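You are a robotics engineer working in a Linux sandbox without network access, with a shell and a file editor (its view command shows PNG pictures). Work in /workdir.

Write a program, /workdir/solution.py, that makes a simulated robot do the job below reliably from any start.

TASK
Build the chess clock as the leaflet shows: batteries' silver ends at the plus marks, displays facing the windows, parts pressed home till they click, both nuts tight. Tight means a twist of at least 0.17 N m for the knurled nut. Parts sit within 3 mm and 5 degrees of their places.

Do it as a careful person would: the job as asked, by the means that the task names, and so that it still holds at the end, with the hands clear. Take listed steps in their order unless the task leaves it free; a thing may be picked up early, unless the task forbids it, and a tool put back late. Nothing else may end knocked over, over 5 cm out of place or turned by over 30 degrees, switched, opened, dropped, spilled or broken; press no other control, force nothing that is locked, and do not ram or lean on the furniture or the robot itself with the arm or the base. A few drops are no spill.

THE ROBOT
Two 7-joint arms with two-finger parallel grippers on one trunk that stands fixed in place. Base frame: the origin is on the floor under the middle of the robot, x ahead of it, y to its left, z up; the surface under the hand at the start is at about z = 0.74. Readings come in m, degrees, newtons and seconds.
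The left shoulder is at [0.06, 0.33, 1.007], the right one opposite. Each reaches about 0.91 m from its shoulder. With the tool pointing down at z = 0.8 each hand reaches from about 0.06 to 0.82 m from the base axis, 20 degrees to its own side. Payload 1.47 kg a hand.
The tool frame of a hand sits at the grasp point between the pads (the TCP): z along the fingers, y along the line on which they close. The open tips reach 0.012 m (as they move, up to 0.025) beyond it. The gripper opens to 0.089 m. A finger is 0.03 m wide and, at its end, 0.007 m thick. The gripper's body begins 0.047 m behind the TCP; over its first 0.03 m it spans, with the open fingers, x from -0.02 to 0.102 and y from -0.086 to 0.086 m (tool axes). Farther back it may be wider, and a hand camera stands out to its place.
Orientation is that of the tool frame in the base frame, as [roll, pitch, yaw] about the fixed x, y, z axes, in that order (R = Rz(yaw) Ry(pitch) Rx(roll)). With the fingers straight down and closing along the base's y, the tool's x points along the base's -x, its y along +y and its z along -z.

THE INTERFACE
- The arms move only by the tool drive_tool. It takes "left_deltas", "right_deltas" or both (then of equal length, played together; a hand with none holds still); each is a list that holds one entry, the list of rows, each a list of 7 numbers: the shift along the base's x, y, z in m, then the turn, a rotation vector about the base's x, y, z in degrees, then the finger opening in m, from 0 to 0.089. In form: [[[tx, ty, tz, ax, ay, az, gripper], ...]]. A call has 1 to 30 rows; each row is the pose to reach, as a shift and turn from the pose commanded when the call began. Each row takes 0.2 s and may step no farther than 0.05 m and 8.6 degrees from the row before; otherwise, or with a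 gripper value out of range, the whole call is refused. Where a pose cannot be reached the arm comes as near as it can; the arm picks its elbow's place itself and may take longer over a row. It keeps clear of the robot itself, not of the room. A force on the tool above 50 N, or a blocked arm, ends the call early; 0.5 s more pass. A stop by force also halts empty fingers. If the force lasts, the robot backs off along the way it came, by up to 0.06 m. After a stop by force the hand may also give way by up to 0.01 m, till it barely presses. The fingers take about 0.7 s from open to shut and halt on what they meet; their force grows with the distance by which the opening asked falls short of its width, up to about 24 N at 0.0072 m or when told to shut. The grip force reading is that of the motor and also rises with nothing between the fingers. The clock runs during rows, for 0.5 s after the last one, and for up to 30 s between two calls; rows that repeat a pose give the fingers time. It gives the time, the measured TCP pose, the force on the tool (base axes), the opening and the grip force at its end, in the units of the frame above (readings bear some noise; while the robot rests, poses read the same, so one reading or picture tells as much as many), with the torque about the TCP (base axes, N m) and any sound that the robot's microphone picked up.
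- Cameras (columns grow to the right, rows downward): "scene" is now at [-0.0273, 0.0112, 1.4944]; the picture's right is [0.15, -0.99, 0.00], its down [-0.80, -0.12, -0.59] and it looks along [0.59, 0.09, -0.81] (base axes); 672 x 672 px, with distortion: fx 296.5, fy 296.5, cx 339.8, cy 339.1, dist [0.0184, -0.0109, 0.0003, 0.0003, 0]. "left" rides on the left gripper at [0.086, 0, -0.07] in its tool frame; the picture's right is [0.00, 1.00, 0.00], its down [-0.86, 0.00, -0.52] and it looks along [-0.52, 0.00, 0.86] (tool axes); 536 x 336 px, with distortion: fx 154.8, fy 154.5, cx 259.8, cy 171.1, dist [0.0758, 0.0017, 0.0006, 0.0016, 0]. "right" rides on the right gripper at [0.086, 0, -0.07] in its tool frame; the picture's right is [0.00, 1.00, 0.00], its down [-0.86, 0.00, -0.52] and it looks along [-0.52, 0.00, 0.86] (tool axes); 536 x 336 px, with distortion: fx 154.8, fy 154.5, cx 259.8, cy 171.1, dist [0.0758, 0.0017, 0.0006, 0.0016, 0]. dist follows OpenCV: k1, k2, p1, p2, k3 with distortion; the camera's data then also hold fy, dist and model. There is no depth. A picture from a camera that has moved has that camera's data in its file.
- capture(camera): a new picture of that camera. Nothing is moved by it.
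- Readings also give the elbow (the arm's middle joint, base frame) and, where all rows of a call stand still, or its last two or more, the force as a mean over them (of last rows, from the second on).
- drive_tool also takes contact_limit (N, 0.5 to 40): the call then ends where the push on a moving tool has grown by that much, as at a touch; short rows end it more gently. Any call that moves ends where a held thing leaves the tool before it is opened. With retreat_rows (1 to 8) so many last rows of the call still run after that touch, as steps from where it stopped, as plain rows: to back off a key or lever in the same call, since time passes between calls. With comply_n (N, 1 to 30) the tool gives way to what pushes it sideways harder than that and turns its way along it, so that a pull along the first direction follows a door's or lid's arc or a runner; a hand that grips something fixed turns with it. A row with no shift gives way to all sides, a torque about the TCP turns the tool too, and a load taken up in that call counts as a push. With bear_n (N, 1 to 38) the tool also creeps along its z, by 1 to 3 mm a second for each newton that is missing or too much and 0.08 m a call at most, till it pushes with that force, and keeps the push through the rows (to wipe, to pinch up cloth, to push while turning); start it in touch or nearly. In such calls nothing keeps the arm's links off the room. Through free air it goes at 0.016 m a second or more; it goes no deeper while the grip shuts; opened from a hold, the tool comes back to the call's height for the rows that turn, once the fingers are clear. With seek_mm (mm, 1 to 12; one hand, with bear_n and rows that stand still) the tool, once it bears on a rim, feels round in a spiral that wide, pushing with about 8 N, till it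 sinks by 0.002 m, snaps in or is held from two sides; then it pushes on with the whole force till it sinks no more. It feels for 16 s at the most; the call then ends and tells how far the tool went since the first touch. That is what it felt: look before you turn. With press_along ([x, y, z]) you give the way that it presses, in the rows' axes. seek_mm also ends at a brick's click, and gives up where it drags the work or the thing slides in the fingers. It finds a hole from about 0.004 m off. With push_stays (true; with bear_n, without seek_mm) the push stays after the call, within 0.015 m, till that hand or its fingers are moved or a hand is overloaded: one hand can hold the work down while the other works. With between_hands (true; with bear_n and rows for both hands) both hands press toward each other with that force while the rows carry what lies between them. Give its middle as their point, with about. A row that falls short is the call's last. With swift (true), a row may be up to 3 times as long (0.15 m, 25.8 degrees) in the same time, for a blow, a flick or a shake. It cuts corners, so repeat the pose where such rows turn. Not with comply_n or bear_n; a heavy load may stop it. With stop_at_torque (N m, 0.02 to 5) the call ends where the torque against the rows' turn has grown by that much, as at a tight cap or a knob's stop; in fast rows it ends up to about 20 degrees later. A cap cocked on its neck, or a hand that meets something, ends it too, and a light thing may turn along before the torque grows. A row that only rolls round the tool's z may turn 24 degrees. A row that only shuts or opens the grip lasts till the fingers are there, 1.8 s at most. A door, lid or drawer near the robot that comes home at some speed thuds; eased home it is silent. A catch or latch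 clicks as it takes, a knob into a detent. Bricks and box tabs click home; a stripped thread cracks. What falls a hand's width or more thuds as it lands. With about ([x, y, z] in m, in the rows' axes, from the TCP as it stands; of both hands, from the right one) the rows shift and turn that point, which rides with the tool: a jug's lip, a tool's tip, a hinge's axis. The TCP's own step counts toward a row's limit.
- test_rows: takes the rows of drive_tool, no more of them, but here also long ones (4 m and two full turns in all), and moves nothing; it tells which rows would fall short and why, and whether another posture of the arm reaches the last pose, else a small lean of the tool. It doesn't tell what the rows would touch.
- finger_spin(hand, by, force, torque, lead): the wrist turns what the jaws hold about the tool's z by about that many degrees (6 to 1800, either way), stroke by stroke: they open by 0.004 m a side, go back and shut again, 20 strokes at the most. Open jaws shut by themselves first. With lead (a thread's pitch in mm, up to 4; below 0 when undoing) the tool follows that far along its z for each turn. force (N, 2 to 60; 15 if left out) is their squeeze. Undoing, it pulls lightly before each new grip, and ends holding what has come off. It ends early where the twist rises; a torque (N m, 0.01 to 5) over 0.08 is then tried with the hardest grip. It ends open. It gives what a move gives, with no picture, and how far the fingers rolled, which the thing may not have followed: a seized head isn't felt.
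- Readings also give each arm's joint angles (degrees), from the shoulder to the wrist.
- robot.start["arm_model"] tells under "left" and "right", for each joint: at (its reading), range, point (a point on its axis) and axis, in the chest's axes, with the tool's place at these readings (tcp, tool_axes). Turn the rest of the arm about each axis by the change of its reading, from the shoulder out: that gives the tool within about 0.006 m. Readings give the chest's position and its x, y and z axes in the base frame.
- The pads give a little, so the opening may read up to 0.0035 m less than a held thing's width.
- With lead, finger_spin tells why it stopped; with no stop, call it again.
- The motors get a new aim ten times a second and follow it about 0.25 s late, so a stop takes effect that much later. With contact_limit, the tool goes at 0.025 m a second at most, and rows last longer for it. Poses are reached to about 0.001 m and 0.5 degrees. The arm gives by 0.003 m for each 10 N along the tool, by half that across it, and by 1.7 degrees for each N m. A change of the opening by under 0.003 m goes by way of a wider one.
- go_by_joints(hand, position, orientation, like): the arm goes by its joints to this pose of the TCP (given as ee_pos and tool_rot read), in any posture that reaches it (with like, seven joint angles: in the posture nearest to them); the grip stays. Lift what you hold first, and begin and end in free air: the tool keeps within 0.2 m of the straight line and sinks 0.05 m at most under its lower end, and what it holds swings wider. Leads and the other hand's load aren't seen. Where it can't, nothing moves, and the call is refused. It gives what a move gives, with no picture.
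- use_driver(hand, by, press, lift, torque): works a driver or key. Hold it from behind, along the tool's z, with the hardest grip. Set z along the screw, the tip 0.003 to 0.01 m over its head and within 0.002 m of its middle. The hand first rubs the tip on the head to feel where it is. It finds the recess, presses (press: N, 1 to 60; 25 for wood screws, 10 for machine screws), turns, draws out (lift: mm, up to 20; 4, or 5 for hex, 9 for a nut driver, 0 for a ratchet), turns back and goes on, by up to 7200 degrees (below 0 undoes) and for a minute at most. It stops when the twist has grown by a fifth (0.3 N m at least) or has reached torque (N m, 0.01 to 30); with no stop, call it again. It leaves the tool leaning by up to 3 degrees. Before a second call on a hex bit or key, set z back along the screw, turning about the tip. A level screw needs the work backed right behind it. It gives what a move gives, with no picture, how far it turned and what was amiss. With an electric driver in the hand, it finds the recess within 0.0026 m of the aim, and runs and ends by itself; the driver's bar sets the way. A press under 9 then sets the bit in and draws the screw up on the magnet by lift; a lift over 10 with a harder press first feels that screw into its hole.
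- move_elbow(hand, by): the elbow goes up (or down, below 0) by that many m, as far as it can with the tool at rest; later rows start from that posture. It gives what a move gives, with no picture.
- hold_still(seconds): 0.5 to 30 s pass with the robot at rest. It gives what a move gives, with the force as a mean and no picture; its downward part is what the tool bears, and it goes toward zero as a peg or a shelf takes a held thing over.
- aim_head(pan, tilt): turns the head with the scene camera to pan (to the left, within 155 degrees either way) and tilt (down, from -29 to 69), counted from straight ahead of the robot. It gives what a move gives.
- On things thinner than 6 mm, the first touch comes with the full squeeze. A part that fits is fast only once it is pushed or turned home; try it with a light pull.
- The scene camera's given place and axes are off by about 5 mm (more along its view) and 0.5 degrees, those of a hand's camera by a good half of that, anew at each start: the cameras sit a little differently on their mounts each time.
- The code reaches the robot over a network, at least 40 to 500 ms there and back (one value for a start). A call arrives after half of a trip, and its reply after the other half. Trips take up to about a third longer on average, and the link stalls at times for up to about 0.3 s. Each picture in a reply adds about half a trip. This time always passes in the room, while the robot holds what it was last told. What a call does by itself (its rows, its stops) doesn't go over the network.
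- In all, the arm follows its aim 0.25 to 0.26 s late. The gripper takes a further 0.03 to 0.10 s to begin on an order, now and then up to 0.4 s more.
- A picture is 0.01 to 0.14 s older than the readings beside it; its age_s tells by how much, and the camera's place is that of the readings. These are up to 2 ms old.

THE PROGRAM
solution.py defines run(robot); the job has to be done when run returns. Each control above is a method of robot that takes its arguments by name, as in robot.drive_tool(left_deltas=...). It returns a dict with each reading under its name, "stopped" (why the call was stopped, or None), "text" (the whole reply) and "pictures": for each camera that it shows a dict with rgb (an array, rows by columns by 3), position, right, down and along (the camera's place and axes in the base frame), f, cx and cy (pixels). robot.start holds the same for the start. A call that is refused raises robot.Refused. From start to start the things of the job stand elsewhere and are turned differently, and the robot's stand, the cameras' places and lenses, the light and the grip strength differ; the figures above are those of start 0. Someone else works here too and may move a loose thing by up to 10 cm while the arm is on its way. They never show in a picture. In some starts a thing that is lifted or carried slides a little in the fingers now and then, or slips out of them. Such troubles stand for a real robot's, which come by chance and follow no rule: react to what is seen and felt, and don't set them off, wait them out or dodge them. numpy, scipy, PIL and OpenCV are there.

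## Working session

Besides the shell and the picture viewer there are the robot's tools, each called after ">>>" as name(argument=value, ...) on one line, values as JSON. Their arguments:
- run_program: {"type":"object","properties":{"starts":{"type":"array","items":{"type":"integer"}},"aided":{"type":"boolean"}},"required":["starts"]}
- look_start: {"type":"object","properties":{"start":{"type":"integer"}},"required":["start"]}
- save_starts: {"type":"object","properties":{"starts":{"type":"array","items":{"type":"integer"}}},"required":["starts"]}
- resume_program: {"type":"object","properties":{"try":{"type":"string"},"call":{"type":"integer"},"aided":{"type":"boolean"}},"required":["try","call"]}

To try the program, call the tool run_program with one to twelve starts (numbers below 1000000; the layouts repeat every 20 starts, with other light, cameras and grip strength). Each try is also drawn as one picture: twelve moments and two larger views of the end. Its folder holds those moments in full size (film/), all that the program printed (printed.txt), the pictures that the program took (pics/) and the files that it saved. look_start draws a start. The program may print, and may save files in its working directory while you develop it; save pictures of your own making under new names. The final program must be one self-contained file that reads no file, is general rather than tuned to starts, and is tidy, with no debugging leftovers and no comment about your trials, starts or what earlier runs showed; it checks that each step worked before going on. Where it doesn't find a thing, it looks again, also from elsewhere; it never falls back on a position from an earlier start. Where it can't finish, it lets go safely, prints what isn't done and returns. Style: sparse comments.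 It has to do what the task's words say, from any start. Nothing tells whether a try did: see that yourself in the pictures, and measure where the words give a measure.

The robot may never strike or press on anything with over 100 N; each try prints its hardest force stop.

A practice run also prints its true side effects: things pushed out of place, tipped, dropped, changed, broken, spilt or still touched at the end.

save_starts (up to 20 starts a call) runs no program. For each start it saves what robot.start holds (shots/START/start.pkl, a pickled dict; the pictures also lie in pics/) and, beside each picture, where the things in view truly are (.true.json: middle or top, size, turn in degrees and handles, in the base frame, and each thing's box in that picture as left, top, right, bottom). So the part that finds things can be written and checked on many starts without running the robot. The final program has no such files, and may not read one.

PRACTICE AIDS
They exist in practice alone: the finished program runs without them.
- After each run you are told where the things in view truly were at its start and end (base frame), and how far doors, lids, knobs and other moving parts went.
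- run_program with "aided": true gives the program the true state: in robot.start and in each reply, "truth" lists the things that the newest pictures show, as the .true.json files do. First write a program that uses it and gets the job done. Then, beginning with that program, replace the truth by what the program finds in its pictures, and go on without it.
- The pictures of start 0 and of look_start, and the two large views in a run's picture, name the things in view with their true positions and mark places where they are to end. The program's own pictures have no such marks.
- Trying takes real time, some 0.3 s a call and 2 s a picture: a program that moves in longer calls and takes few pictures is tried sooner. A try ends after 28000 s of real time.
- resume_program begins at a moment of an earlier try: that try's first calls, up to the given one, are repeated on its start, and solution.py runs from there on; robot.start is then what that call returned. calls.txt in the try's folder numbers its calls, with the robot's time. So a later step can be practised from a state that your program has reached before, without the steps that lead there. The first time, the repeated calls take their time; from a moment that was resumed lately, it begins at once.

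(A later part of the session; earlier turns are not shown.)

```bash
cd /workdir && wc -l src/*.py && cat build.sh && cat src/a_geometry.py src/b_models.py
```

```text
  206 src/a_geometry.py
   79 src/b_models.py
  263 src/c_vision.py
  279 src/d_world.py
  162 src/e_robot.py
  148 src/f_plan.py
  196 src/g_scout.py
  387 src/h_job.py
   43 src/z_debug.py
 1763 total
#!/bin/bash
# ./build.sh -> dev build ; ./build.sh final -> stripped
cd /workdir
if [ "$1" = final ]; then cat src/[a-y]_*.py | grep -v '#dbg$' > solution.py; else cat src/*.py > solution.py; fi
python3 -c "import ast;ast.parse(open('solution.py').read())" && wc -l solution.py
"""Builds the chess clock kit: finds each part with the cameras, fits it and checks the fit."""
from contextlib import suppress
from dataclasses import dataclass
from functools import lru_cache
from itertools import product
from operator import itemgetter

import cv2
import numpy as np
from scipy import ndimage
from scipy.spatial.transform import Rotation

MM = 1e-3
UP = np.array([0.0, 0.0, 1.0])


class Trouble(Exception):
    """A step did not work out, and may be tried again."""


class Defeat(Exception):
    """A step cannot be done."""


# ---------------------------------------------------------------- poses (4 x 4 matrices)

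def pose(at=(0, 0, 0), yaw=0.0, pitch=0.0, roll=0.0):
    T = np.eye(4)
    T[:3, :3] = Rotation.from_euler('xyz', [roll, pitch, yaw], degrees=True).as_matrix()
    T[:3, 3] = at
    return T


def shift(x=0.0, y=0.0, z=0.0):
    T = np.eye(4)
    T[:3, 3] = x, y, z
    return T


def twist(v):
    T = shift(*v[:3])
    T[:3, :3] = Rotation.from_rotvec(v[3:]).as_matrix()
    return T


def turned(T, rotvec, about=None):
    about = T[:3, 3] if about is None else about
    return twist([*about, *rotvec]) @ shift(*-about) @ T


def carry(T, points):
    return np.asarray(points) @ T[:3, :3].T + T[:3, 3]


def rotvec_of(T):
    return Rotation.from_matrix(T[:3, :3]).as_rotvec()


def yaw_of(T):
    return np.degrees(np.arctan2(T[1, 0] - T[0, 1], T[0, 0] + T[1, 1]))


def tilt_of(T):
    return np.degrees(np.arccos(np.clip(T[2, 2], -1, 1)))


def lattice(*ticks):
    return np.stack(np.meshgrid(*ticks, indexing='ij'), -1).reshape(-1, len(ticks))


def wrap(angle, period=360.0):
    return (angle + period / 2) % period - period / 2


def norm(v):
    return np.linalg.norm(v, axis=-1)


def unit(v):
    return v / (norm(v)[..., None] + 1e-12)


inv = np.linalg.inv
first = itemgetter(0)
SAME = np.eye(4)
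DOWN = pose(pitch=180)


# ---------------------------------------------------------------- solid models

COLOURS = dict(table=(150, 150, 150), green=(39, 80, 58), black=(42, 41, 42), white=(220, 220, 212),
               steel=(128, 123, 112), blue=(42, 61, 114), wood=(205, 165, 108), rack=(175, 122, 72),
               brass=(120, 87, 24), red=(180, 51, 42), yellow=(225, 190, 45), lcd=(112, 113, 90),
               hole=(10, 10, 10), groove=(12, 32, 20))
MATERIALS = list(COLOURS)
RGB = np.array(list(COLOURS.values()), float)


def box(material, x, y, low, high, size_x, size_y):
    return material, -1, (x, y, (low + high) / 2), (size_x, size_y, high - low)


def disc(material, x, y, low, high, diameter):
    return material, 2, (x, y, (low + high) / 2), (diameter, diameter, high - low)


def rod(material, begin, end, z, diameter):
    return material, 0, ((begin + end) / 2, 0, z), (end - begin, diameter, diameter)


class Shape:
    """A union of boxes and cylinders, given in mm."""

    def __init__(self, *solids):
        self.material = [MATERIALS.index(s[0]) for s in solids]
        self.axis = [s[1] for s in solids]
        self.centre = np.array([s[2] for s in solids]) * MM
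        self.half = np.array([s[3] for s in solids]) * MM / 2
        self.low = (self.centre - self.half).min(0)
        self.high = (self.centre + self.half).max(0)
        self.middle = (self.low + self.high) / 2
        self.radius = norm(self.high - self.low) / 2
        self.corners = np.array(list(product(*zip(self.low, self.high))))
        self.step = float(np.clip(self.radius / 30, 0.6 * MM, 2 * MM))
        edges = [e for i in range(len(solids)) for e in self._edges(i)]
        self.points, self.tangents = (np.concatenate(e) for e in zip(*edges))

    def _line(self, i, axis, through):
        n = int(2 * self.half[i, axis] / self.step)
        u = np.tile(np.roll([0.0, *through], axis), (n, 1))
        u[:, axis] = np.linspace(-1, 1, n + 2)[1:-1]
        return self.centre[i] + self.half[i] * u, np.tile(np.eye(3)[axis], (n, 1))

    def _edges(self, i):
        axis = self.axis[i]
        if axis < 0:
            return [self._line(i, a, through) for a in range(3) for through in product((-1, 1), repeat=2)]
        n = max(12, int(2 * np.pi * self.half[i, 1] / self.step))
        t = np.arange(n) * 2 * np.pi / n
        along = np.roll(np.stack([0 * t, -np.sin(t), np.cos(t)], 1), axis, 1)
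        rims = [np.roll(np.stack([0 * t + end, np.cos(t), np.sin(t)], 1), axis, 1) for end in (-1, 1)]
        return [(self.centre[i] + self.half[i] * rim, along) for rim in rims]

    def outline(self, eye):
        """Points and directions of all edges, with the flanks of cylinders as seen from eye."""
        edges = [(self.points, self.tangents)]
        for i, axis in enumerate(self.axis):
            a, b = np.roll(eye - self.centre[i], -axis)[1:]
            if axis >= 0 and np.hypot(a, b) > self.half[i, 1]:
                for side in (-1, 1):
                    t = np.arctan2(b, a) + side * np.arccos(self.half[i, 1] / np.hypot(a, b))
                    edges.append(self._line(i, axis, (np.cos(t), np.sin(t))))
        return [np.concatenate(e) for e in zip(*edges)]

    def cast(self, eye, rays):
        """For each ray, how far along it the shape is met, and the material there."""
        def slab(low, high, d):
            a, b = (low - eye)[:, None] / d, (high - eye)[:, None] / d
            return np.minimum(a, b).max(0), np.maximum(a, b).min(0)

        depth, material = np.full(len(rays), np.inf), np.zeros(len(rays), int)
        d = np.where(np.abs(rays) < 1e-12, 1e-12, rays).T
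        enter, leave = slab(self.low, self.high, d)
        near = np.nonzero((enter <= leave) & (leave > 0))[0]
        d = d[:, near]
        for m, axis, centre, half in zip(self.material if len(near) else (), self.axis, self.centre, self.half):
            enter, leave = slab(centre - half, centre + half, d)
            if axis >= 0:
                across, offset = np.delete(d, axis, 0), np.delete(eye - centre, axis)
                a, b = (across ** 2).sum(0), offset @ across
                root = np.sqrt(np.maximum(b * b - a * (offset @ offset - half[1] ** 2), 0))
                enter, leave = np.maximum(enter, (-b - root) / a), np.minimum(leave, (-b + root) / a)
            hit = (enter < leave) & (enter > 0) & (enter < depth[near])
            depth[near[hit]], material[near[hit]] = enter[hit], m
        return depth, material

    def distance(self, points):
        """The least distance from the points to the solids' bounding boxes; below 0 inside."""
        points = points[((points > self.low - 0.02) & (points < self.high + 0.02)).all(1)]
        q = np.abs(points[:, None] - self.centre) - self.half
        return (norm(np.maximum(q, 0)) + np.minimum(q.max(2), 0)).min(initial=0.02)


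def centred(shape, T, at):
    return shift(*at - carry(T, shape.middle)) @ T


def grounded(shape, T, z):
    return shift(z=z - carry(T, shape.points)[:, 2].min()) @ T


def apart(shape, A, B):
    """How far the shape's corners move between two poses."""
    return norm(carry(A, shape.corners) - carry(B, shape.corners)).max()


def cast(bodies, eye, rays):
    """Like Shape.cast for a list of (shape, pose); also gives the index of the body met."""
    depth, material, body = np.full(len(rays), np.inf), np.zeros(len(rays), int), np.full(len(rays), -1)
    for i, (shape, T) in enumerate(bodies):
        d, m = shape.cast(carry(inv(T), eye), rays @ T[:3, :3])
        nearer = d < depth
        depth[nearer], material[nearer], body[nearer] = d[nearer], m[nearer], i
    return depth, material, body


# ---------------------------------------------------------------- the kit
# Each origin is the middle of the underside. The board's x points from the windows to the studs.

SIDES = (1, -1)
STEMS = ((30, 0), (-30, 0), (0, 52), (0, -52))


def board_solids():
    yield box('green', 0, 0, 4, 10, 89.7, 183.7)
    yield box('black', 0, 24, 10, 18, 16, 16)
    yield box('hole', 0, 24, 18, 18.01, 8.6, 8.6)
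    yield box('black', 0, -14, 10, 18, 18, 24)
    for x, y in STEMS:
        yield box('black', x, y, 10, 52, 10, 10)
        yield disc('white', x, y, 52, 74, 6.4)
    for s in SIDES:
        yield box('black', -30, 44 * s, 10, 18, 8, 38)
        yield box('hole', -30, 44 * s, 18, 18.01, 2.2, 32.6)
        yield box('hole', 6.3 * s, -14, 18, 18.01, 1.9, 19.2)
        yield box('black', 27.5, 42 * s, 10, 12, 8, 52)
        yield disc('steel', 40, 87 * s, 60, 74, 6)
        for e in SIDES:
            yield box('green', 38 * e, 85 * s, 10, 60, 13.7, 13.7)
            yield box('groove', 39 * e, 80.49 * s, 10, 60.01, 4.7, 5)
            yield box('groove', 33.24 * e, 86 * s, 10, 60.01, 4.5, 4.7)
            yield box('steel', 27.5, 42 * s + 26.8 * e, 23.9, 24, 11, 2)
            yield box('white', 13, 42 * s + 22 * e, 10, 10.2, 2.3, 8.5)
            for x in (19.3, 35.7):
                yield box('groove', x, 42 * s + 17 * e, 10, 18, 1.2, 5.5)


def button_shape(colour, diameter):
    return Shape(disc(colour, 0, 0, 0, 13, diameter - 0.4), disc(colour, 0, 0, 13, 16, diameter - 4.5),
                 disc('hole', 0, 0, -0.01, 0, 6.8))


BOARD = Shape(*board_solids())
BUZZER = Shape(box('black', 0, 0, 0, 6, 8, 8), disc('black', 0, 0, 6, 16.2, 15), disc('white', 0, 0, 16.2, 16.4, 2.6))
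TIMER = Shape(box('blue', 0, 0, 8, 10, 24, 16), box('black', 0, 0, 10, 13.2, 12.4, 10),
              *(box('black', 0, 6.3 * s, 5.6, 8, 20, 2.4) for s in SIDES),
              *(box('brass', 0, 6.3 * s, 0, 5.6, 18.6, 1) for s in SIDES))
BATTERY = Shape(rod('blue', -25.2, 9.9, 7, 14), rod('steel', 9.9, 24.1, 7, 14), rod('steel', 24.1, 25.2, 7, 5))
DISPLAY = Shape(box('black', 0, 0, 6, 38, 52, 7), box('lcd', 0, -3.5, 10.5, 35, 48, 0.2),
                box('brass', 0, 0, 0, 6, 32, 1.6))
LONG_PANEL = Shape(box('wood', 0, 0, 0, 50, 163, 4))
SHORT_PANEL = Shape(box('wood', 0, 0, 0, 50, 69.6, 4))
WINDOW_PANEL = Shape(box('wood', 0, 0, 0, 13, 163, 4), box('wood', 0, 0, 37, 50, 163, 4),
                     box('wood', 0, 0, 13, 37, 42, 4), *(box('wood', 74.25 * s, 0, 13, 37, 14.5, 4) for s in SIDES))
TOP_PANEL = Shape(box('wood', 0, 0, 0, 5, 194, 100), box('wood', 0, 0, 5, 19, 34, 14),
                  *(disc('hole', y, x, 5, 5.01, 9.1) for x, y in STEMS),
                  *(disc('hole', 87 * s, 40, 5, 5.01, 7.3) for s in SIDES))
NUT = Shape(disc('brass', 0, 0, 0, 5, 15), disc('brass', 0, 0, 5, 13, 24.4), disc('hole', 0, 0, 13, 13.01, 6.5))
RACK = Shape(box('rack', 0, -0.5, 0, 16, 190, 125))
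STAND = Shape(box('rack', 0, 0, 0, 9, 160, 36))


def tip_reach(opening):
    """How far the finger tips stand beyond the TCP."""
    return np.sqrt(0.055 ** 2 - (opening / 2 - 0.009) ** 2) - 0.030


@lru_cache(maxsize=None)
def _gripper(width):
    tip = tip_reach(width * MM) / MM
    solids = [box('white', 7, 0, -160, -47, 66, 106), box('black', 78, 0, -112, -74, 80, 36),
              box('black', -42, 0, -120, -80, 40, 50)]
    for s in SIDES:
        solids += [box('black', 0, s * (width / 2 + 3.6), tip - 43, tip, 30.6, 7.2),
                   box('black', 0, s * (width / 2 + 10.4), tip - 43, tip - 7, 18, 6.4),
                   box('black', 0, s * (width / 2 + 10), tip - 76, tip - 43, 30, 16),
                   box('black', 0, s * (width / 2 + 25), tip - 76, tip - 52, 18, 20),
                   box('black', 0, s * (width / 2.6 + 43), tip - 100, tip - 62, 18, 22)]
    return Shape(*solids)


def gripper(opening):
    return _gripper(round(opening / MM))
```

```bash
cd /workdir && cat src/e_robot.py
```

```text
# ---------------------------------------------------------------- the robot

ARM_SPAN, WRIST_BACK, WRIST_ASIDE = 0.636, 0.247, 0.076


class Rig:
    """The robot and its latest readings."""

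    def __init__(self, robot):
        self.robot, self.reading, self.clicks = robot, dict(robot.start), 0
        self.hands = [Hand(self, 'left', 1), Hand(self, 'right', -1)]

    def call(self, control, **arguments):
        try:
            reply = getattr(self.robot, control)(**arguments)
        except self.robot.Refused as refusal:
            raise Trouble(f'{control} was refused: {refusal}') from refusal
        self.reading.update(reply)
        self.clicks += any(line.startswith('heard') and ('snap' in line or 'click' in line)
                           for line in reply['text'].splitlines())
        return reply

    def look(self, camera, mount, bias=0.0):
        picture = self.call('capture', camera=camera)['pictures'][camera]
        picture = {**picture, 'position': np.add(picture['position'], bias)}
        return View(picture, mount, [(gripper(hand.read('width')), hand.pose) for hand in self.hands])


class Hand:
    """A posture is x, y, z, the camera's bearing from the shoulder's side, and the lean about x and y."""

    def __init__(self, rig, side, sign):
        self.rig, self.side, self.sign = rig, side, sign
        self.shoulder = np.add(rig.reading['chest position'], rig.reading['arm_model'][side]['point'][0])
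        self.mount, self.bias = np.zeros(6), np.zeros(3)
        self.aim, self.opening, self.loaded = self.pose, min(self.read('width'), 0.089), False

    def read(self, name):
        return self.rig.reading[f'{self.side}_{name}']

    @property
    def pose(self):
        return pose(self.read('ee_pos') + self.bias, *self.read('tool_rot')[::-1])

    def look(self):
        return self.rig.look(self.side, self.mount, self.bias)

    def azimuth(self, at):
        return np.degrees(np.arctan2(at[1] - self.shoulder[1], at[0] - self.shoulder[0]))

    def posture(self, T):
        lean = unit(np.cross(-UP, T[:3, 2])) * tilt_of(T @ DOWN)
        yaw = yaw_of(turned(T, -np.radians(lean)) @ DOWN)
        return np.array([*T[:3, 3], (yaw - self.azimuth(T[:3, 3])) % 360, *lean[:2]])

    def posed(self, posture):
        return turned(pose(posture[:3], posture[3] + self.azimuth(posture)) @ DOWN, np.radians([*posture[4:], 0]))

    def radial(self, azimuth, radius, z, lean=0.0):
        """The pose with a straight wrist and the fingers leaning outward."""
        return pose([*self.shoulder[:2], z], azimuth) @ pose([radius, 0, 0], 180, lean) @ DOWN

    def reaches(self, T):
        flange = T[:3, 3] - WRIST_BACK * T[:3, 2] - self.shoulder
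        along = flange @ T[:3, 2]
        span = np.hypot(along, norm(flange - along * T[:3, 2]) - WRIST_ASIDE)
        return 0.15 < span < ARM_SPAN and 25 < self.posture(T)[3] < 335

    def strain(self, T):
        """How awkward a pose is in which the hand meets the other one in the air."""
        ahead, outward, up = T[:3, 2] * (1, self.sign, 1)
        if not self.reaches(T) or abs(ahead) > 0.55 or outward > 0.1 or up > 0.1:
            return np.inf
        return ((self.posture(T)[3:5].sum() - 180) / 110) ** 4 + 3 * abs(ahead)

    def drive(self, poses, opening=None, **options):
        """Plays the poses as rows; gives the reason if they did not run to their end."""
        self.opening = self.opening if opening is None else opening
        rows = [[*(T[:3, 3] - self.aim[:3, 3]), *np.degrees(rotvec_of(T @ inv(self.aim))), self.opening]
                for T in poses]
        reply = self.rig.call('drive_tool', **{f'{self.side}_deltas': [np.array(rows).tolist()]}, **options)
        fell_short = 'out of reach' in reply['text']
        self.aim = self.pose if reply['stopped'] or fell_short or 'bear_n' in options else poses[-1]
        if self.loaded and self.read('width') < 0.002:
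            raise Trouble('it has left the fingers')
        if 'left the tool' in (reply['stopped'] or ''):
            return self.drive(poses[np.abs(poses - self.aim).sum((1, 2)).argmin():], **options)
        if fell_short and norm((self.pose - poses[-1])[:3, 3]) > 0.008:
            return 'out of reach'
        return reply['stopped']

    def path(self, waypoints, step):
        here, poses = self.posture(self.aim), []
        by_joint = 180 + self.sign * self.read('joint angles')[6]
        here[3] = by_joint + wrap(here[3] - by_joint)
        for there in map(self.posture, waypoints):
            count = int(norm(there[:3] - here[:3]) / step) + 1
            while True:
                leg = [self.posed(p) for p in np.linspace(here, there, count + 1)]
                if all(norm(rotvec_of(b @ inv(a))) < np.radians(7.9) for a, b in zip(leg, leg[1:])):
                    break
                count += 1 + count // 8
            here, poses = there, poses + leg[1:]
        return poses

    def go(self, *waypoints, opening=None, step=0.035):
        poses = self.path(waypoints, step) + [waypoints[-1]] * 2
        for begin in range(0, len(poses), 22):
            stopped = self.drive(poses[begin:begin + 22], opening)
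            if stopped:
                raise Trouble(f'the {self.side} hand did not arrive: {stopped}')

    def approach(self, goal, tolerance=0.0007):
        """Moves gently to the goal until the measured pose agrees with it; tells whether the way was free."""
        for attempt in range(6):
            if self.drive(self.path([goal @ shift(z=-0.002), goal], 0.005)[-29:] + [goal], contact_limit=6):
                return False
            error, turn = (self.pose - goal)[:3, 3], rotvec_of(self.pose @ inv(goal))
            if norm(error * (1, 1, 0.6)) < tolerance and norm(turn) < 8 * tolerance:
                break
            self.aim = shift(*0.6 * error) @ turned(goal, 0.5 * turn)
        _log('  settled', attempt, (error / MM).round(1), np.degrees(turn).round(2))  #dbg
        return True

    def lower(self, distance, limit, step):
        """Goes down until the push reaches the limit; tells whether it did."""
        goal = shift(z=-distance) @ self.aim
        return bool(self.drive(self.path([goal], max(step, distance / 27)) + [goal] * 2, contact_limit=limit))

    def rise(self, distance):
        self.go(shift(z=min(distance / 2, 0.01)) @ self.aim, shift(z=distance) @ self.aim, step=0.015)

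    def rests(self):
        """Whether something bears the tool up."""
        self.drive([self.aim] * 4)
        force = np.array(self.read('mean force'))
        return force[2] > 0.55 + 0.2 * norm(force[:2])

    def untwist(self):
        """Brings the upper arm's roll, which drifts from move to move, back to its middle."""
        roll = self.sign * (self.posture(self.aim)[3] - 180)
        like = [float(-self.sign * self.azimuth(self.aim[:3, 3])), 10, 0, 100, 0, 75, float(roll)]
        with suppress(Trouble):
            self.rig.call('go_by_joints', hand=self.side, position=self.read('ee_pos'),
                          orientation=self.read('tool_rot'), like=like)
            self.aim = self.pose

    def travel(self, goal, height, opening=None):
        """Goes up to that height, across and down again."""
        if abs(self.read('joint angles')[2]) > (70 if self.loaded else 35):
            self.rise(max(0, height + 0.04 - self.aim[2, 3]))
            self.untwist()
        up, over = (shift(z=max(0, height - T[2, 3])) @ T for T in (self.aim, goal))
        if opening is not None and self.aim[2, 3] < height - 0.01:
            self.go(up)
        self.go(up, over, goal, opening=opening)

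    def grip(self, opening):
        self.loaded = False
        self.drive([self.aim] * 2, opening)
```

```bash
cd /workdir && cat src/c_vision.py
```

```text
# ---------------------------------------------------------------- pictures

GREY, BLACK, GREEN, BLUE, RED, WARM, WHITE, HIDDEN = range(8)
HUE = np.array([dict(green=GREEN, groove=GREEN, black=BLACK, hole=BLACK, white=WHITE, blue=BLUE, red=RED, wood=WARM,
                     rack=WARM, brass=WARM, yellow=WARM).get(m, GREY) for m in MATERIALS])


class View:
    """A picture. mount is the camera's running correction, robot the robot's bodies in sight."""

    def __init__(self, picture, mount, robot):
        self.image = picture['rgb'].astype(np.float32)
        self.lens = np.array([[picture['f'], 0, picture['cx']],
                              [0, picture.get('fy', picture['f']), picture['cy']], [0, 0, 1]])
        self.distortion = np.array(picture.get('dist', np.zeros(5)), float)
        self.given = shift(*picture['position'])
        axes = np.stack([picture['right'], picture['down'], picture['along']], 1)
        self.given[:3, :3] = Rotation.from_matrix(axes).as_matrix()
        self.mount, self.robot = mount, robot
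        self.grey = commonest_grey(self.image[:len(self.image) * 2 // 3:3, ::3].reshape(-1, 3), np.full(3, 150.0))

    @property
    def camera(self):
        return self.given @ twist(self.mount)

    @property
    def eye(self):
        return self.camera[:3, 3]

    def pixels(self, points):
        q = carry(inv(self.camera), points)
        x, y = (q[..., i] / np.maximum(q[..., 2], 1e-3) for i in (0, 1))
        k1, k2, p1, p2, _ = self.distortion
        r2 = np.minimum(x * x + y * y, 4)
        k = 1 + k1 * r2 + k2 * r2 * r2
        bent = np.stack([x * k + 2 * p1 * x * y + p2 * (r2 + 2 * x * x),
                         y * k + p1 * (r2 + 2 * y * y) + 2 * p2 * x * y], -1)
        return np.clip(bent * self.lens.diagonal()[:2] + self.lens[:2, 2], -1e4, 1e4)

    def inside(self, uv, margin=2):
        return ((uv > margin) & (uv < np.array(self.image.shape[1::-1]) - 1 - margin)).all(-1)

    def colours(self, uv):
        rows = np.array_split(uv.astype(np.float32).reshape(1, -1, 2), uv.size // 60000 + 1, 1)
        rgb = [cv2.remap(self.image, row, None, cv2.INTER_CUBIC, borderMode=cv2.BORDER_REPLICATE) for row in rows]
        return np.hstack(rgb).reshape(*uv.shape[:-1], 3)

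    def sees(self, points, bodies=()):
        free = cast([*bodies, *self.robot], self.eye, points - self.eye)[0] > 0.997
        return free & self.inside(self.pixels(points))

    def brightness(self, points, bodies):
        """The mean brightness of those points that are in sight, relative to the table's."""
        points = points[self.sees(points, bodies)]
        return (self.colours(self.pixels(points)) / self.grey).mean() if len(points) else np.nan


def commonest_grey(rgb, guess):
    ratio = rgb / guess
    rgb = rgb[(ratio.min(1) > 0.72 * ratio.max(1)) & (ratio.min(1) > 0.5)]
    if len(rgb) < 50:
        return guess
    grey = np.median(rgb, 0)
    for _ in range(3):
        away = norm(rgb - grey)
        grey = rgb[away <= np.median(away)].mean(0)
    return grey


def hues(rgb):
    """Names colours that are given relative to the table's."""
    r, g, b = np.moveaxis(rgb, -1, 0)
    tests = [(g - r > 0.2 * g + 0.02) & (g > b), (b - r > 0.25 * b + 0.06) & (b > g), r - g > 0.4 * r + 0.08,
             r - b > 0.22 * r + 0.09, rgb.max(-1) < 0.56, rgb.min(-1) > 1.2]
    return np.select(tests, [GREEN, BLUE, RED, WARM, BLACK, WHITE], GREY)


def tone(rgb):
    """A colour with most of its brightness taken out."""
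    level = np.log(np.abs(rgb) + 8)
    return level - 0.8 * level.mean(-1, keepdims=True)


class Plan:
    """A square of a level plane as one view shows it, with known bodies blanked out."""

    def __init__(self, view, centre, radius, cell, known=()):
        self.view, self.cell = view, cell
        ticks = np.arange(-int(radius / cell), int(radius / cell) + 1) * cell
        self.grid = centre + np.stack(np.meshgrid(ticks, ticks, [0.0], indexing='ij'), -1)[:, :, 0]
        uv = view.pixels(self.grid)
        shown = view.inside(uv) & (self.render(view.robot) == 0)
        rgb = view.colours(uv)
        self.rgb = rgb / commonest_grey(rgb[shown & (norm(self.grid - centre) < 0.2)], view.grey)
        self.known = self.render(known) > 0
        self.every_hue = np.where(shown, hues(self.rgb), HIDDEN)
        self.hue = np.where(self.known, HIDDEN, self.every_hue)

    def render(self, bodies):
        eye = self.view.eye
        return cast(bodies, eye, self.grid.reshape(-1, 3) - eye)[1].reshape(self.grid.shape[:2])

    def prefers(self, these, those):
        """From 1 to -1: whether the colours suit these or those bodies, where they differ."""
        a, b = self.render(these), self.render(those)
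        differ = (a != b) & (self.hue != HIDDEN)
        seen, a, b = (tone(c[differ]) for c in (self.rgb * RGB[0], RGB[a], RGB[b]))
        return ((norm(seen - b) - norm(seen - a)) / norm(a - b)).sum() / (differ.sum() + 3)

    def match(self, bodies, key):
        """How well the bodies suit the picture when shifted; gives the best score and shift."""
        eye, origin, size = self.view.eye, self.grid[0, 0], len(self.grid)
        rays = np.concatenate([carry(T, s.corners) for s, T in bodies]) - eye
        if rays[:, 2].max() > -0.01:
            return -1.0, np.zeros(3)
        cells = (eye + rays * (origin[2] - eye[2]) / rays[:, 2:] - origin)[:, :2] / self.cell
        low, high = np.floor(cells.min(0)).astype(int) - 4, np.ceil(cells.max(0)).astype(int) + 5
        if (high - low).max() > size:
            return -1.0, np.zeros(3)
        cells = np.stack(np.mgrid[low[0]:high[0], low[1]:high[1], :1], -1)[:, :, 0]
        depth, material, _ = cast(bodies, eye, origin + cells.reshape(-1, 3) * self.cell - eye)
        solid = np.isfinite(depth).reshape(cells.shape[:2])
        hue = HUE[material].reshape(solid.shape)
        rim = cv2.dilate(solid.astype(np.uint8), np.ones((7, 7), np.uint8)).astype(bool) & (hue == GREY)
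        area = max((hue != GREY).sum(), 1)
        templates = {h: (hue == h) / area for h in {key, *np.unique(hue)} - {GREY}}
        templates[key] -= 0.7 * rim / max(rim.sum(), 1)
        templates[HIDDEN] = 0.4 * (hue != GREY) / area
        total = sum(cv2.matchTemplate((self.hue == h).astype(np.float32), t.astype(np.float32), cv2.TM_CCORR)
                    for h, t in templates.items())
        best = np.unravel_index(total.argmax(), total.shape)
        return float(total[best]), np.append(best - low, 0) * self.cell

    def blobs(self, key):
        """The middle, area and colour of each patch of that hue that no known body explains."""
        label = cv2.connectedComponents((self.every_hue == key).astype(np.uint8))[1]
        masks = (label == i for i in np.nonzero(np.bincount(label.ravel()) >= 4)[0] if i)
        return [(self.grid[m].mean(0), m.sum() * self.cell ** 2, np.median(self.rgb[m], 0))
                for m in masks if self.known[m].mean() < 0.4]


# ---------------------------------------------------------------- fitting models to edges

def find_edges(view, bodies, others, reach):
    """Pairs the bodies' visible outline with picture edges up to reach pixels away."""
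    eye, scene = view.eye, [*bodies, *others, *view.robot]
    outlines = [(*s.outline(carry(inv(T), eye)), T) for s, T in bodies]
    points = np.concatenate([carry(T, p) for p, _, T in outlines])
    tangents = np.concatenate([t @ T[:3, :3].T for _, t, T in outlines])
    keep = view.inside(view.pixels(points), reach + 2)
    keep[keep] = cast(scene, eye, points[keep] - eye)[0] > 0.997
    points, tangents = points[keep], tangents[keep]

    uv = view.pixels(points)
    slope = np.stack([view.pixels(points + e * 1e-5) - uv for e in np.eye(3)], 2) / 1e-5
    along = np.einsum('nij,nj->ni', slope, tangents)
    normal = unit(along[:, ::-1] * (-1, 1))
    gradient = np.einsum('ni,nij->nj', normal, slope)
    pixel = gradient / (norm(gradient)[:, None] ** 2 + 1e-9)
    flanks = np.concatenate([points + k * pixel - eye for k in (-1.5, -0.15, 0.15, 1.5)])
    _, material, body = (a.reshape(4, -1) for a in cast(scene, eye, flanks))
    contrast = RGB[material[2]] - RGB[material[1]]
    keep = ((material[0] == material[1]) & (material[2] == material[3]) & (norm(contrast) > 1)
            & (norm(along) > 0.3 * norm(gradient)))
    if not keep.any():
        return np.zeros((0, 3)), np.zeros((0, 3)), np.zeros(0), np.zeros(0)

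    steps = np.arange(-reach - 1, reach + 1.1, 0.5)
    profile = view.colours(uv[keep, None] + steps[:, None] * normal[keep, None]) * (150 / view.grey)
    rise = np.einsum('nsc,nc->ns', profile[:, 2:] - profile[:, :-2], unit(contrast[keep]))
    before, here, after = rise[:, :-2], rise[:, 1:-1], rise[:, 2:]
    peaks = np.where((here >= before) & (here >= after), here, 0)
    best = np.arange(len(rise)), (peaks * (1 - 0.3 * np.abs(steps[2:-2]) / reach)).argmax(1)
    bend = np.minimum(before[best] - 2 * here[best] + after[best], -1e-6)
    offset = steps[2:-2][best[1]] + np.clip(0.25 * (before[best] - after[best]) / bend, -0.25, 0.25)
    return points[keep], gradient[keep], offset, np.clip((peaks[best] - 3) / 12, 0, 1)


@dataclass
class Fit:
    pose: np.ndarray
    support: float      # the share of the outline that lies on an edge
    count: int


def fit(members, start, shots, slack, reaches=(4, 3, 2, 2), mounts=()):
    """Moves a rigid group of (shape, place in the group) until its outline lies on the pictures' edges.

    A shot is (view, frame, other bodies); the pose is relative to the frame. slack is the expected
    error along and about the frame's axes, in m and degrees. Camera mounts listed are corrected too.
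    """
    T, moved = start, np.zeros(6)
    middle = np.mean([carry(place, s.middle) for s, place in members], 0)
    scale = np.array([*slack[:3], *np.radians(slack[3:]), *[0.004, 0.004, 0.004, 0.007, 0.007, 0.007] * len(mounts)])
    for reach in reaches:
        rows, offsets, weights = [], [], []
        for view, frame, others in shots:
            bodies = [(s, frame @ T @ place) for s, place in members]
            points, gradient, offset, weight = find_edges(view, bodies, others, reach)
            lever = np.cross(points - carry(frame @ T, middle), gradient)
            row = [gradient @ frame[:3, :3], lever @ frame[:3, :3]]
            for mount in mounts:
                axes = -view.camera[:3, :3] * (mount is view.mount)
                row += [gradient @ axes, np.cross(points - view.eye, gradient) @ axes]
            rows.append(np.hstack(row) * scale)
            offsets.append(offset)
            weights.append(weight)
        J, offset, weight = np.concatenate(rows), np.concatenate(offsets), np.concatenate(weights)
        trust = 0.5 * weight / (1 + (offset / max(0.5, reach - 2)) ** 2)
        state = np.concatenate([moved, *mounts]) / np.maximum(scale, 1e-9)
        covariance = inv(J.T @ (J * trust[:, None]) + np.eye(len(scale)))
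        change = covariance @ (J.T @ (trust * offset) - state) * scale
        moved += change[:6]
        T = shift(*change[:3]) @ turned(T, change[3:6], carry(T, middle))
        for i, mount in enumerate(mounts, 1):
            mount += change[6 * i:6 * i + 6]
    return Fit(T, ((np.abs(offset) < 0.8) & (weight > 0.15)).sum() / max(len(offset), 1), len(offset))


# ---------------------------------------------------------------- finding a part in any attitude

class Evidence:
    """How much better each material suits the picture around a spot than the known bodies do."""

    def __init__(self, view, centre, radius, cell, known):
        self.eye, self.ahead, self.cell = view.eye, centre - view.eye, cell
        across = unit(np.cross(self.ahead, view.camera[:3, 1]))
        self.axes, self.ticks = np.array([across, unit(np.cross(self.ahead, across))]), np.arange(-radius, radius, cell)
        self.rays = self.ahead + lattice(self.ticks, self.ticks) @ self.axes
        self.depth, behind, _ = cast([*known, *view.robot], self.eye, self.rays)
        uv = view.pixels(self.eye + self.rays)
        seen, expected = tone(view.colours(uv) / view.grey * RGB[0])[:, None], tone(RGB[behind])[:, None]
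        self.gain = (norm(seen - expected) - norm(seen - tone(RGB))) / (norm(expected - tone(RGB)) + 0.05)
        self.gain[~view.inside(uv)] = 0

    def around(self, points, shape):
        """How much of the shape's main colours there is about each point."""
        main = [m for m in shape.material[:2] if HUE[m] != GREY]
        gain = np.maximum(self.gain[:, main].max(1), 0).reshape(len(self.ticks), -1)
        rays = points - self.eye
        flat = rays @ self.axes.T * (self.ahead @ self.ahead) / np.maximum(rays @ self.ahead, 1e-6)[:, None]
        return ndimage.map_coordinates(ndimage.gaussian_filter(gain, 2.2), (flat - self.ticks[0]).T / self.cell, order=1)

    def support(self, shape, T):
        depth, material = shape.cast(carry(inv(T), self.eye), self.rays @ T[:3, :3])
        shown = depth < self.depth
        return self.gain[shown, material[shown]].sum() * self.cell ** 2


def climb(score, shape, guesses, slack, keep=2):
    """Improves the best guesses by ever smaller random moves; slack as for fit."""
    random = np.random.default_rng(0)
    scale = np.array([*slack[:3], *np.radians(slack[3:])])
    pool = [(score(T), T) for T in guesses]
    for count, size in ((6 * keep, 1), (3 * keep, 0.5), (2 * keep, 0.3), (keep, 0.15)):
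        pool = sorted(pool, key=first, reverse=True)[:count]
        for i, _ in product(range(len(pool)), range(30)):
            move, T = size * scale * random.normal(size=6) * (random.random(6) < 0.5), pool[i][1]
            T = shift(*move[:3]) @ turned(T, move[3:], carry(T, shape.middle))
            pool[i] = max(pool[i], (score(T), T), key=first)
    return [T for _, T in pool]
```

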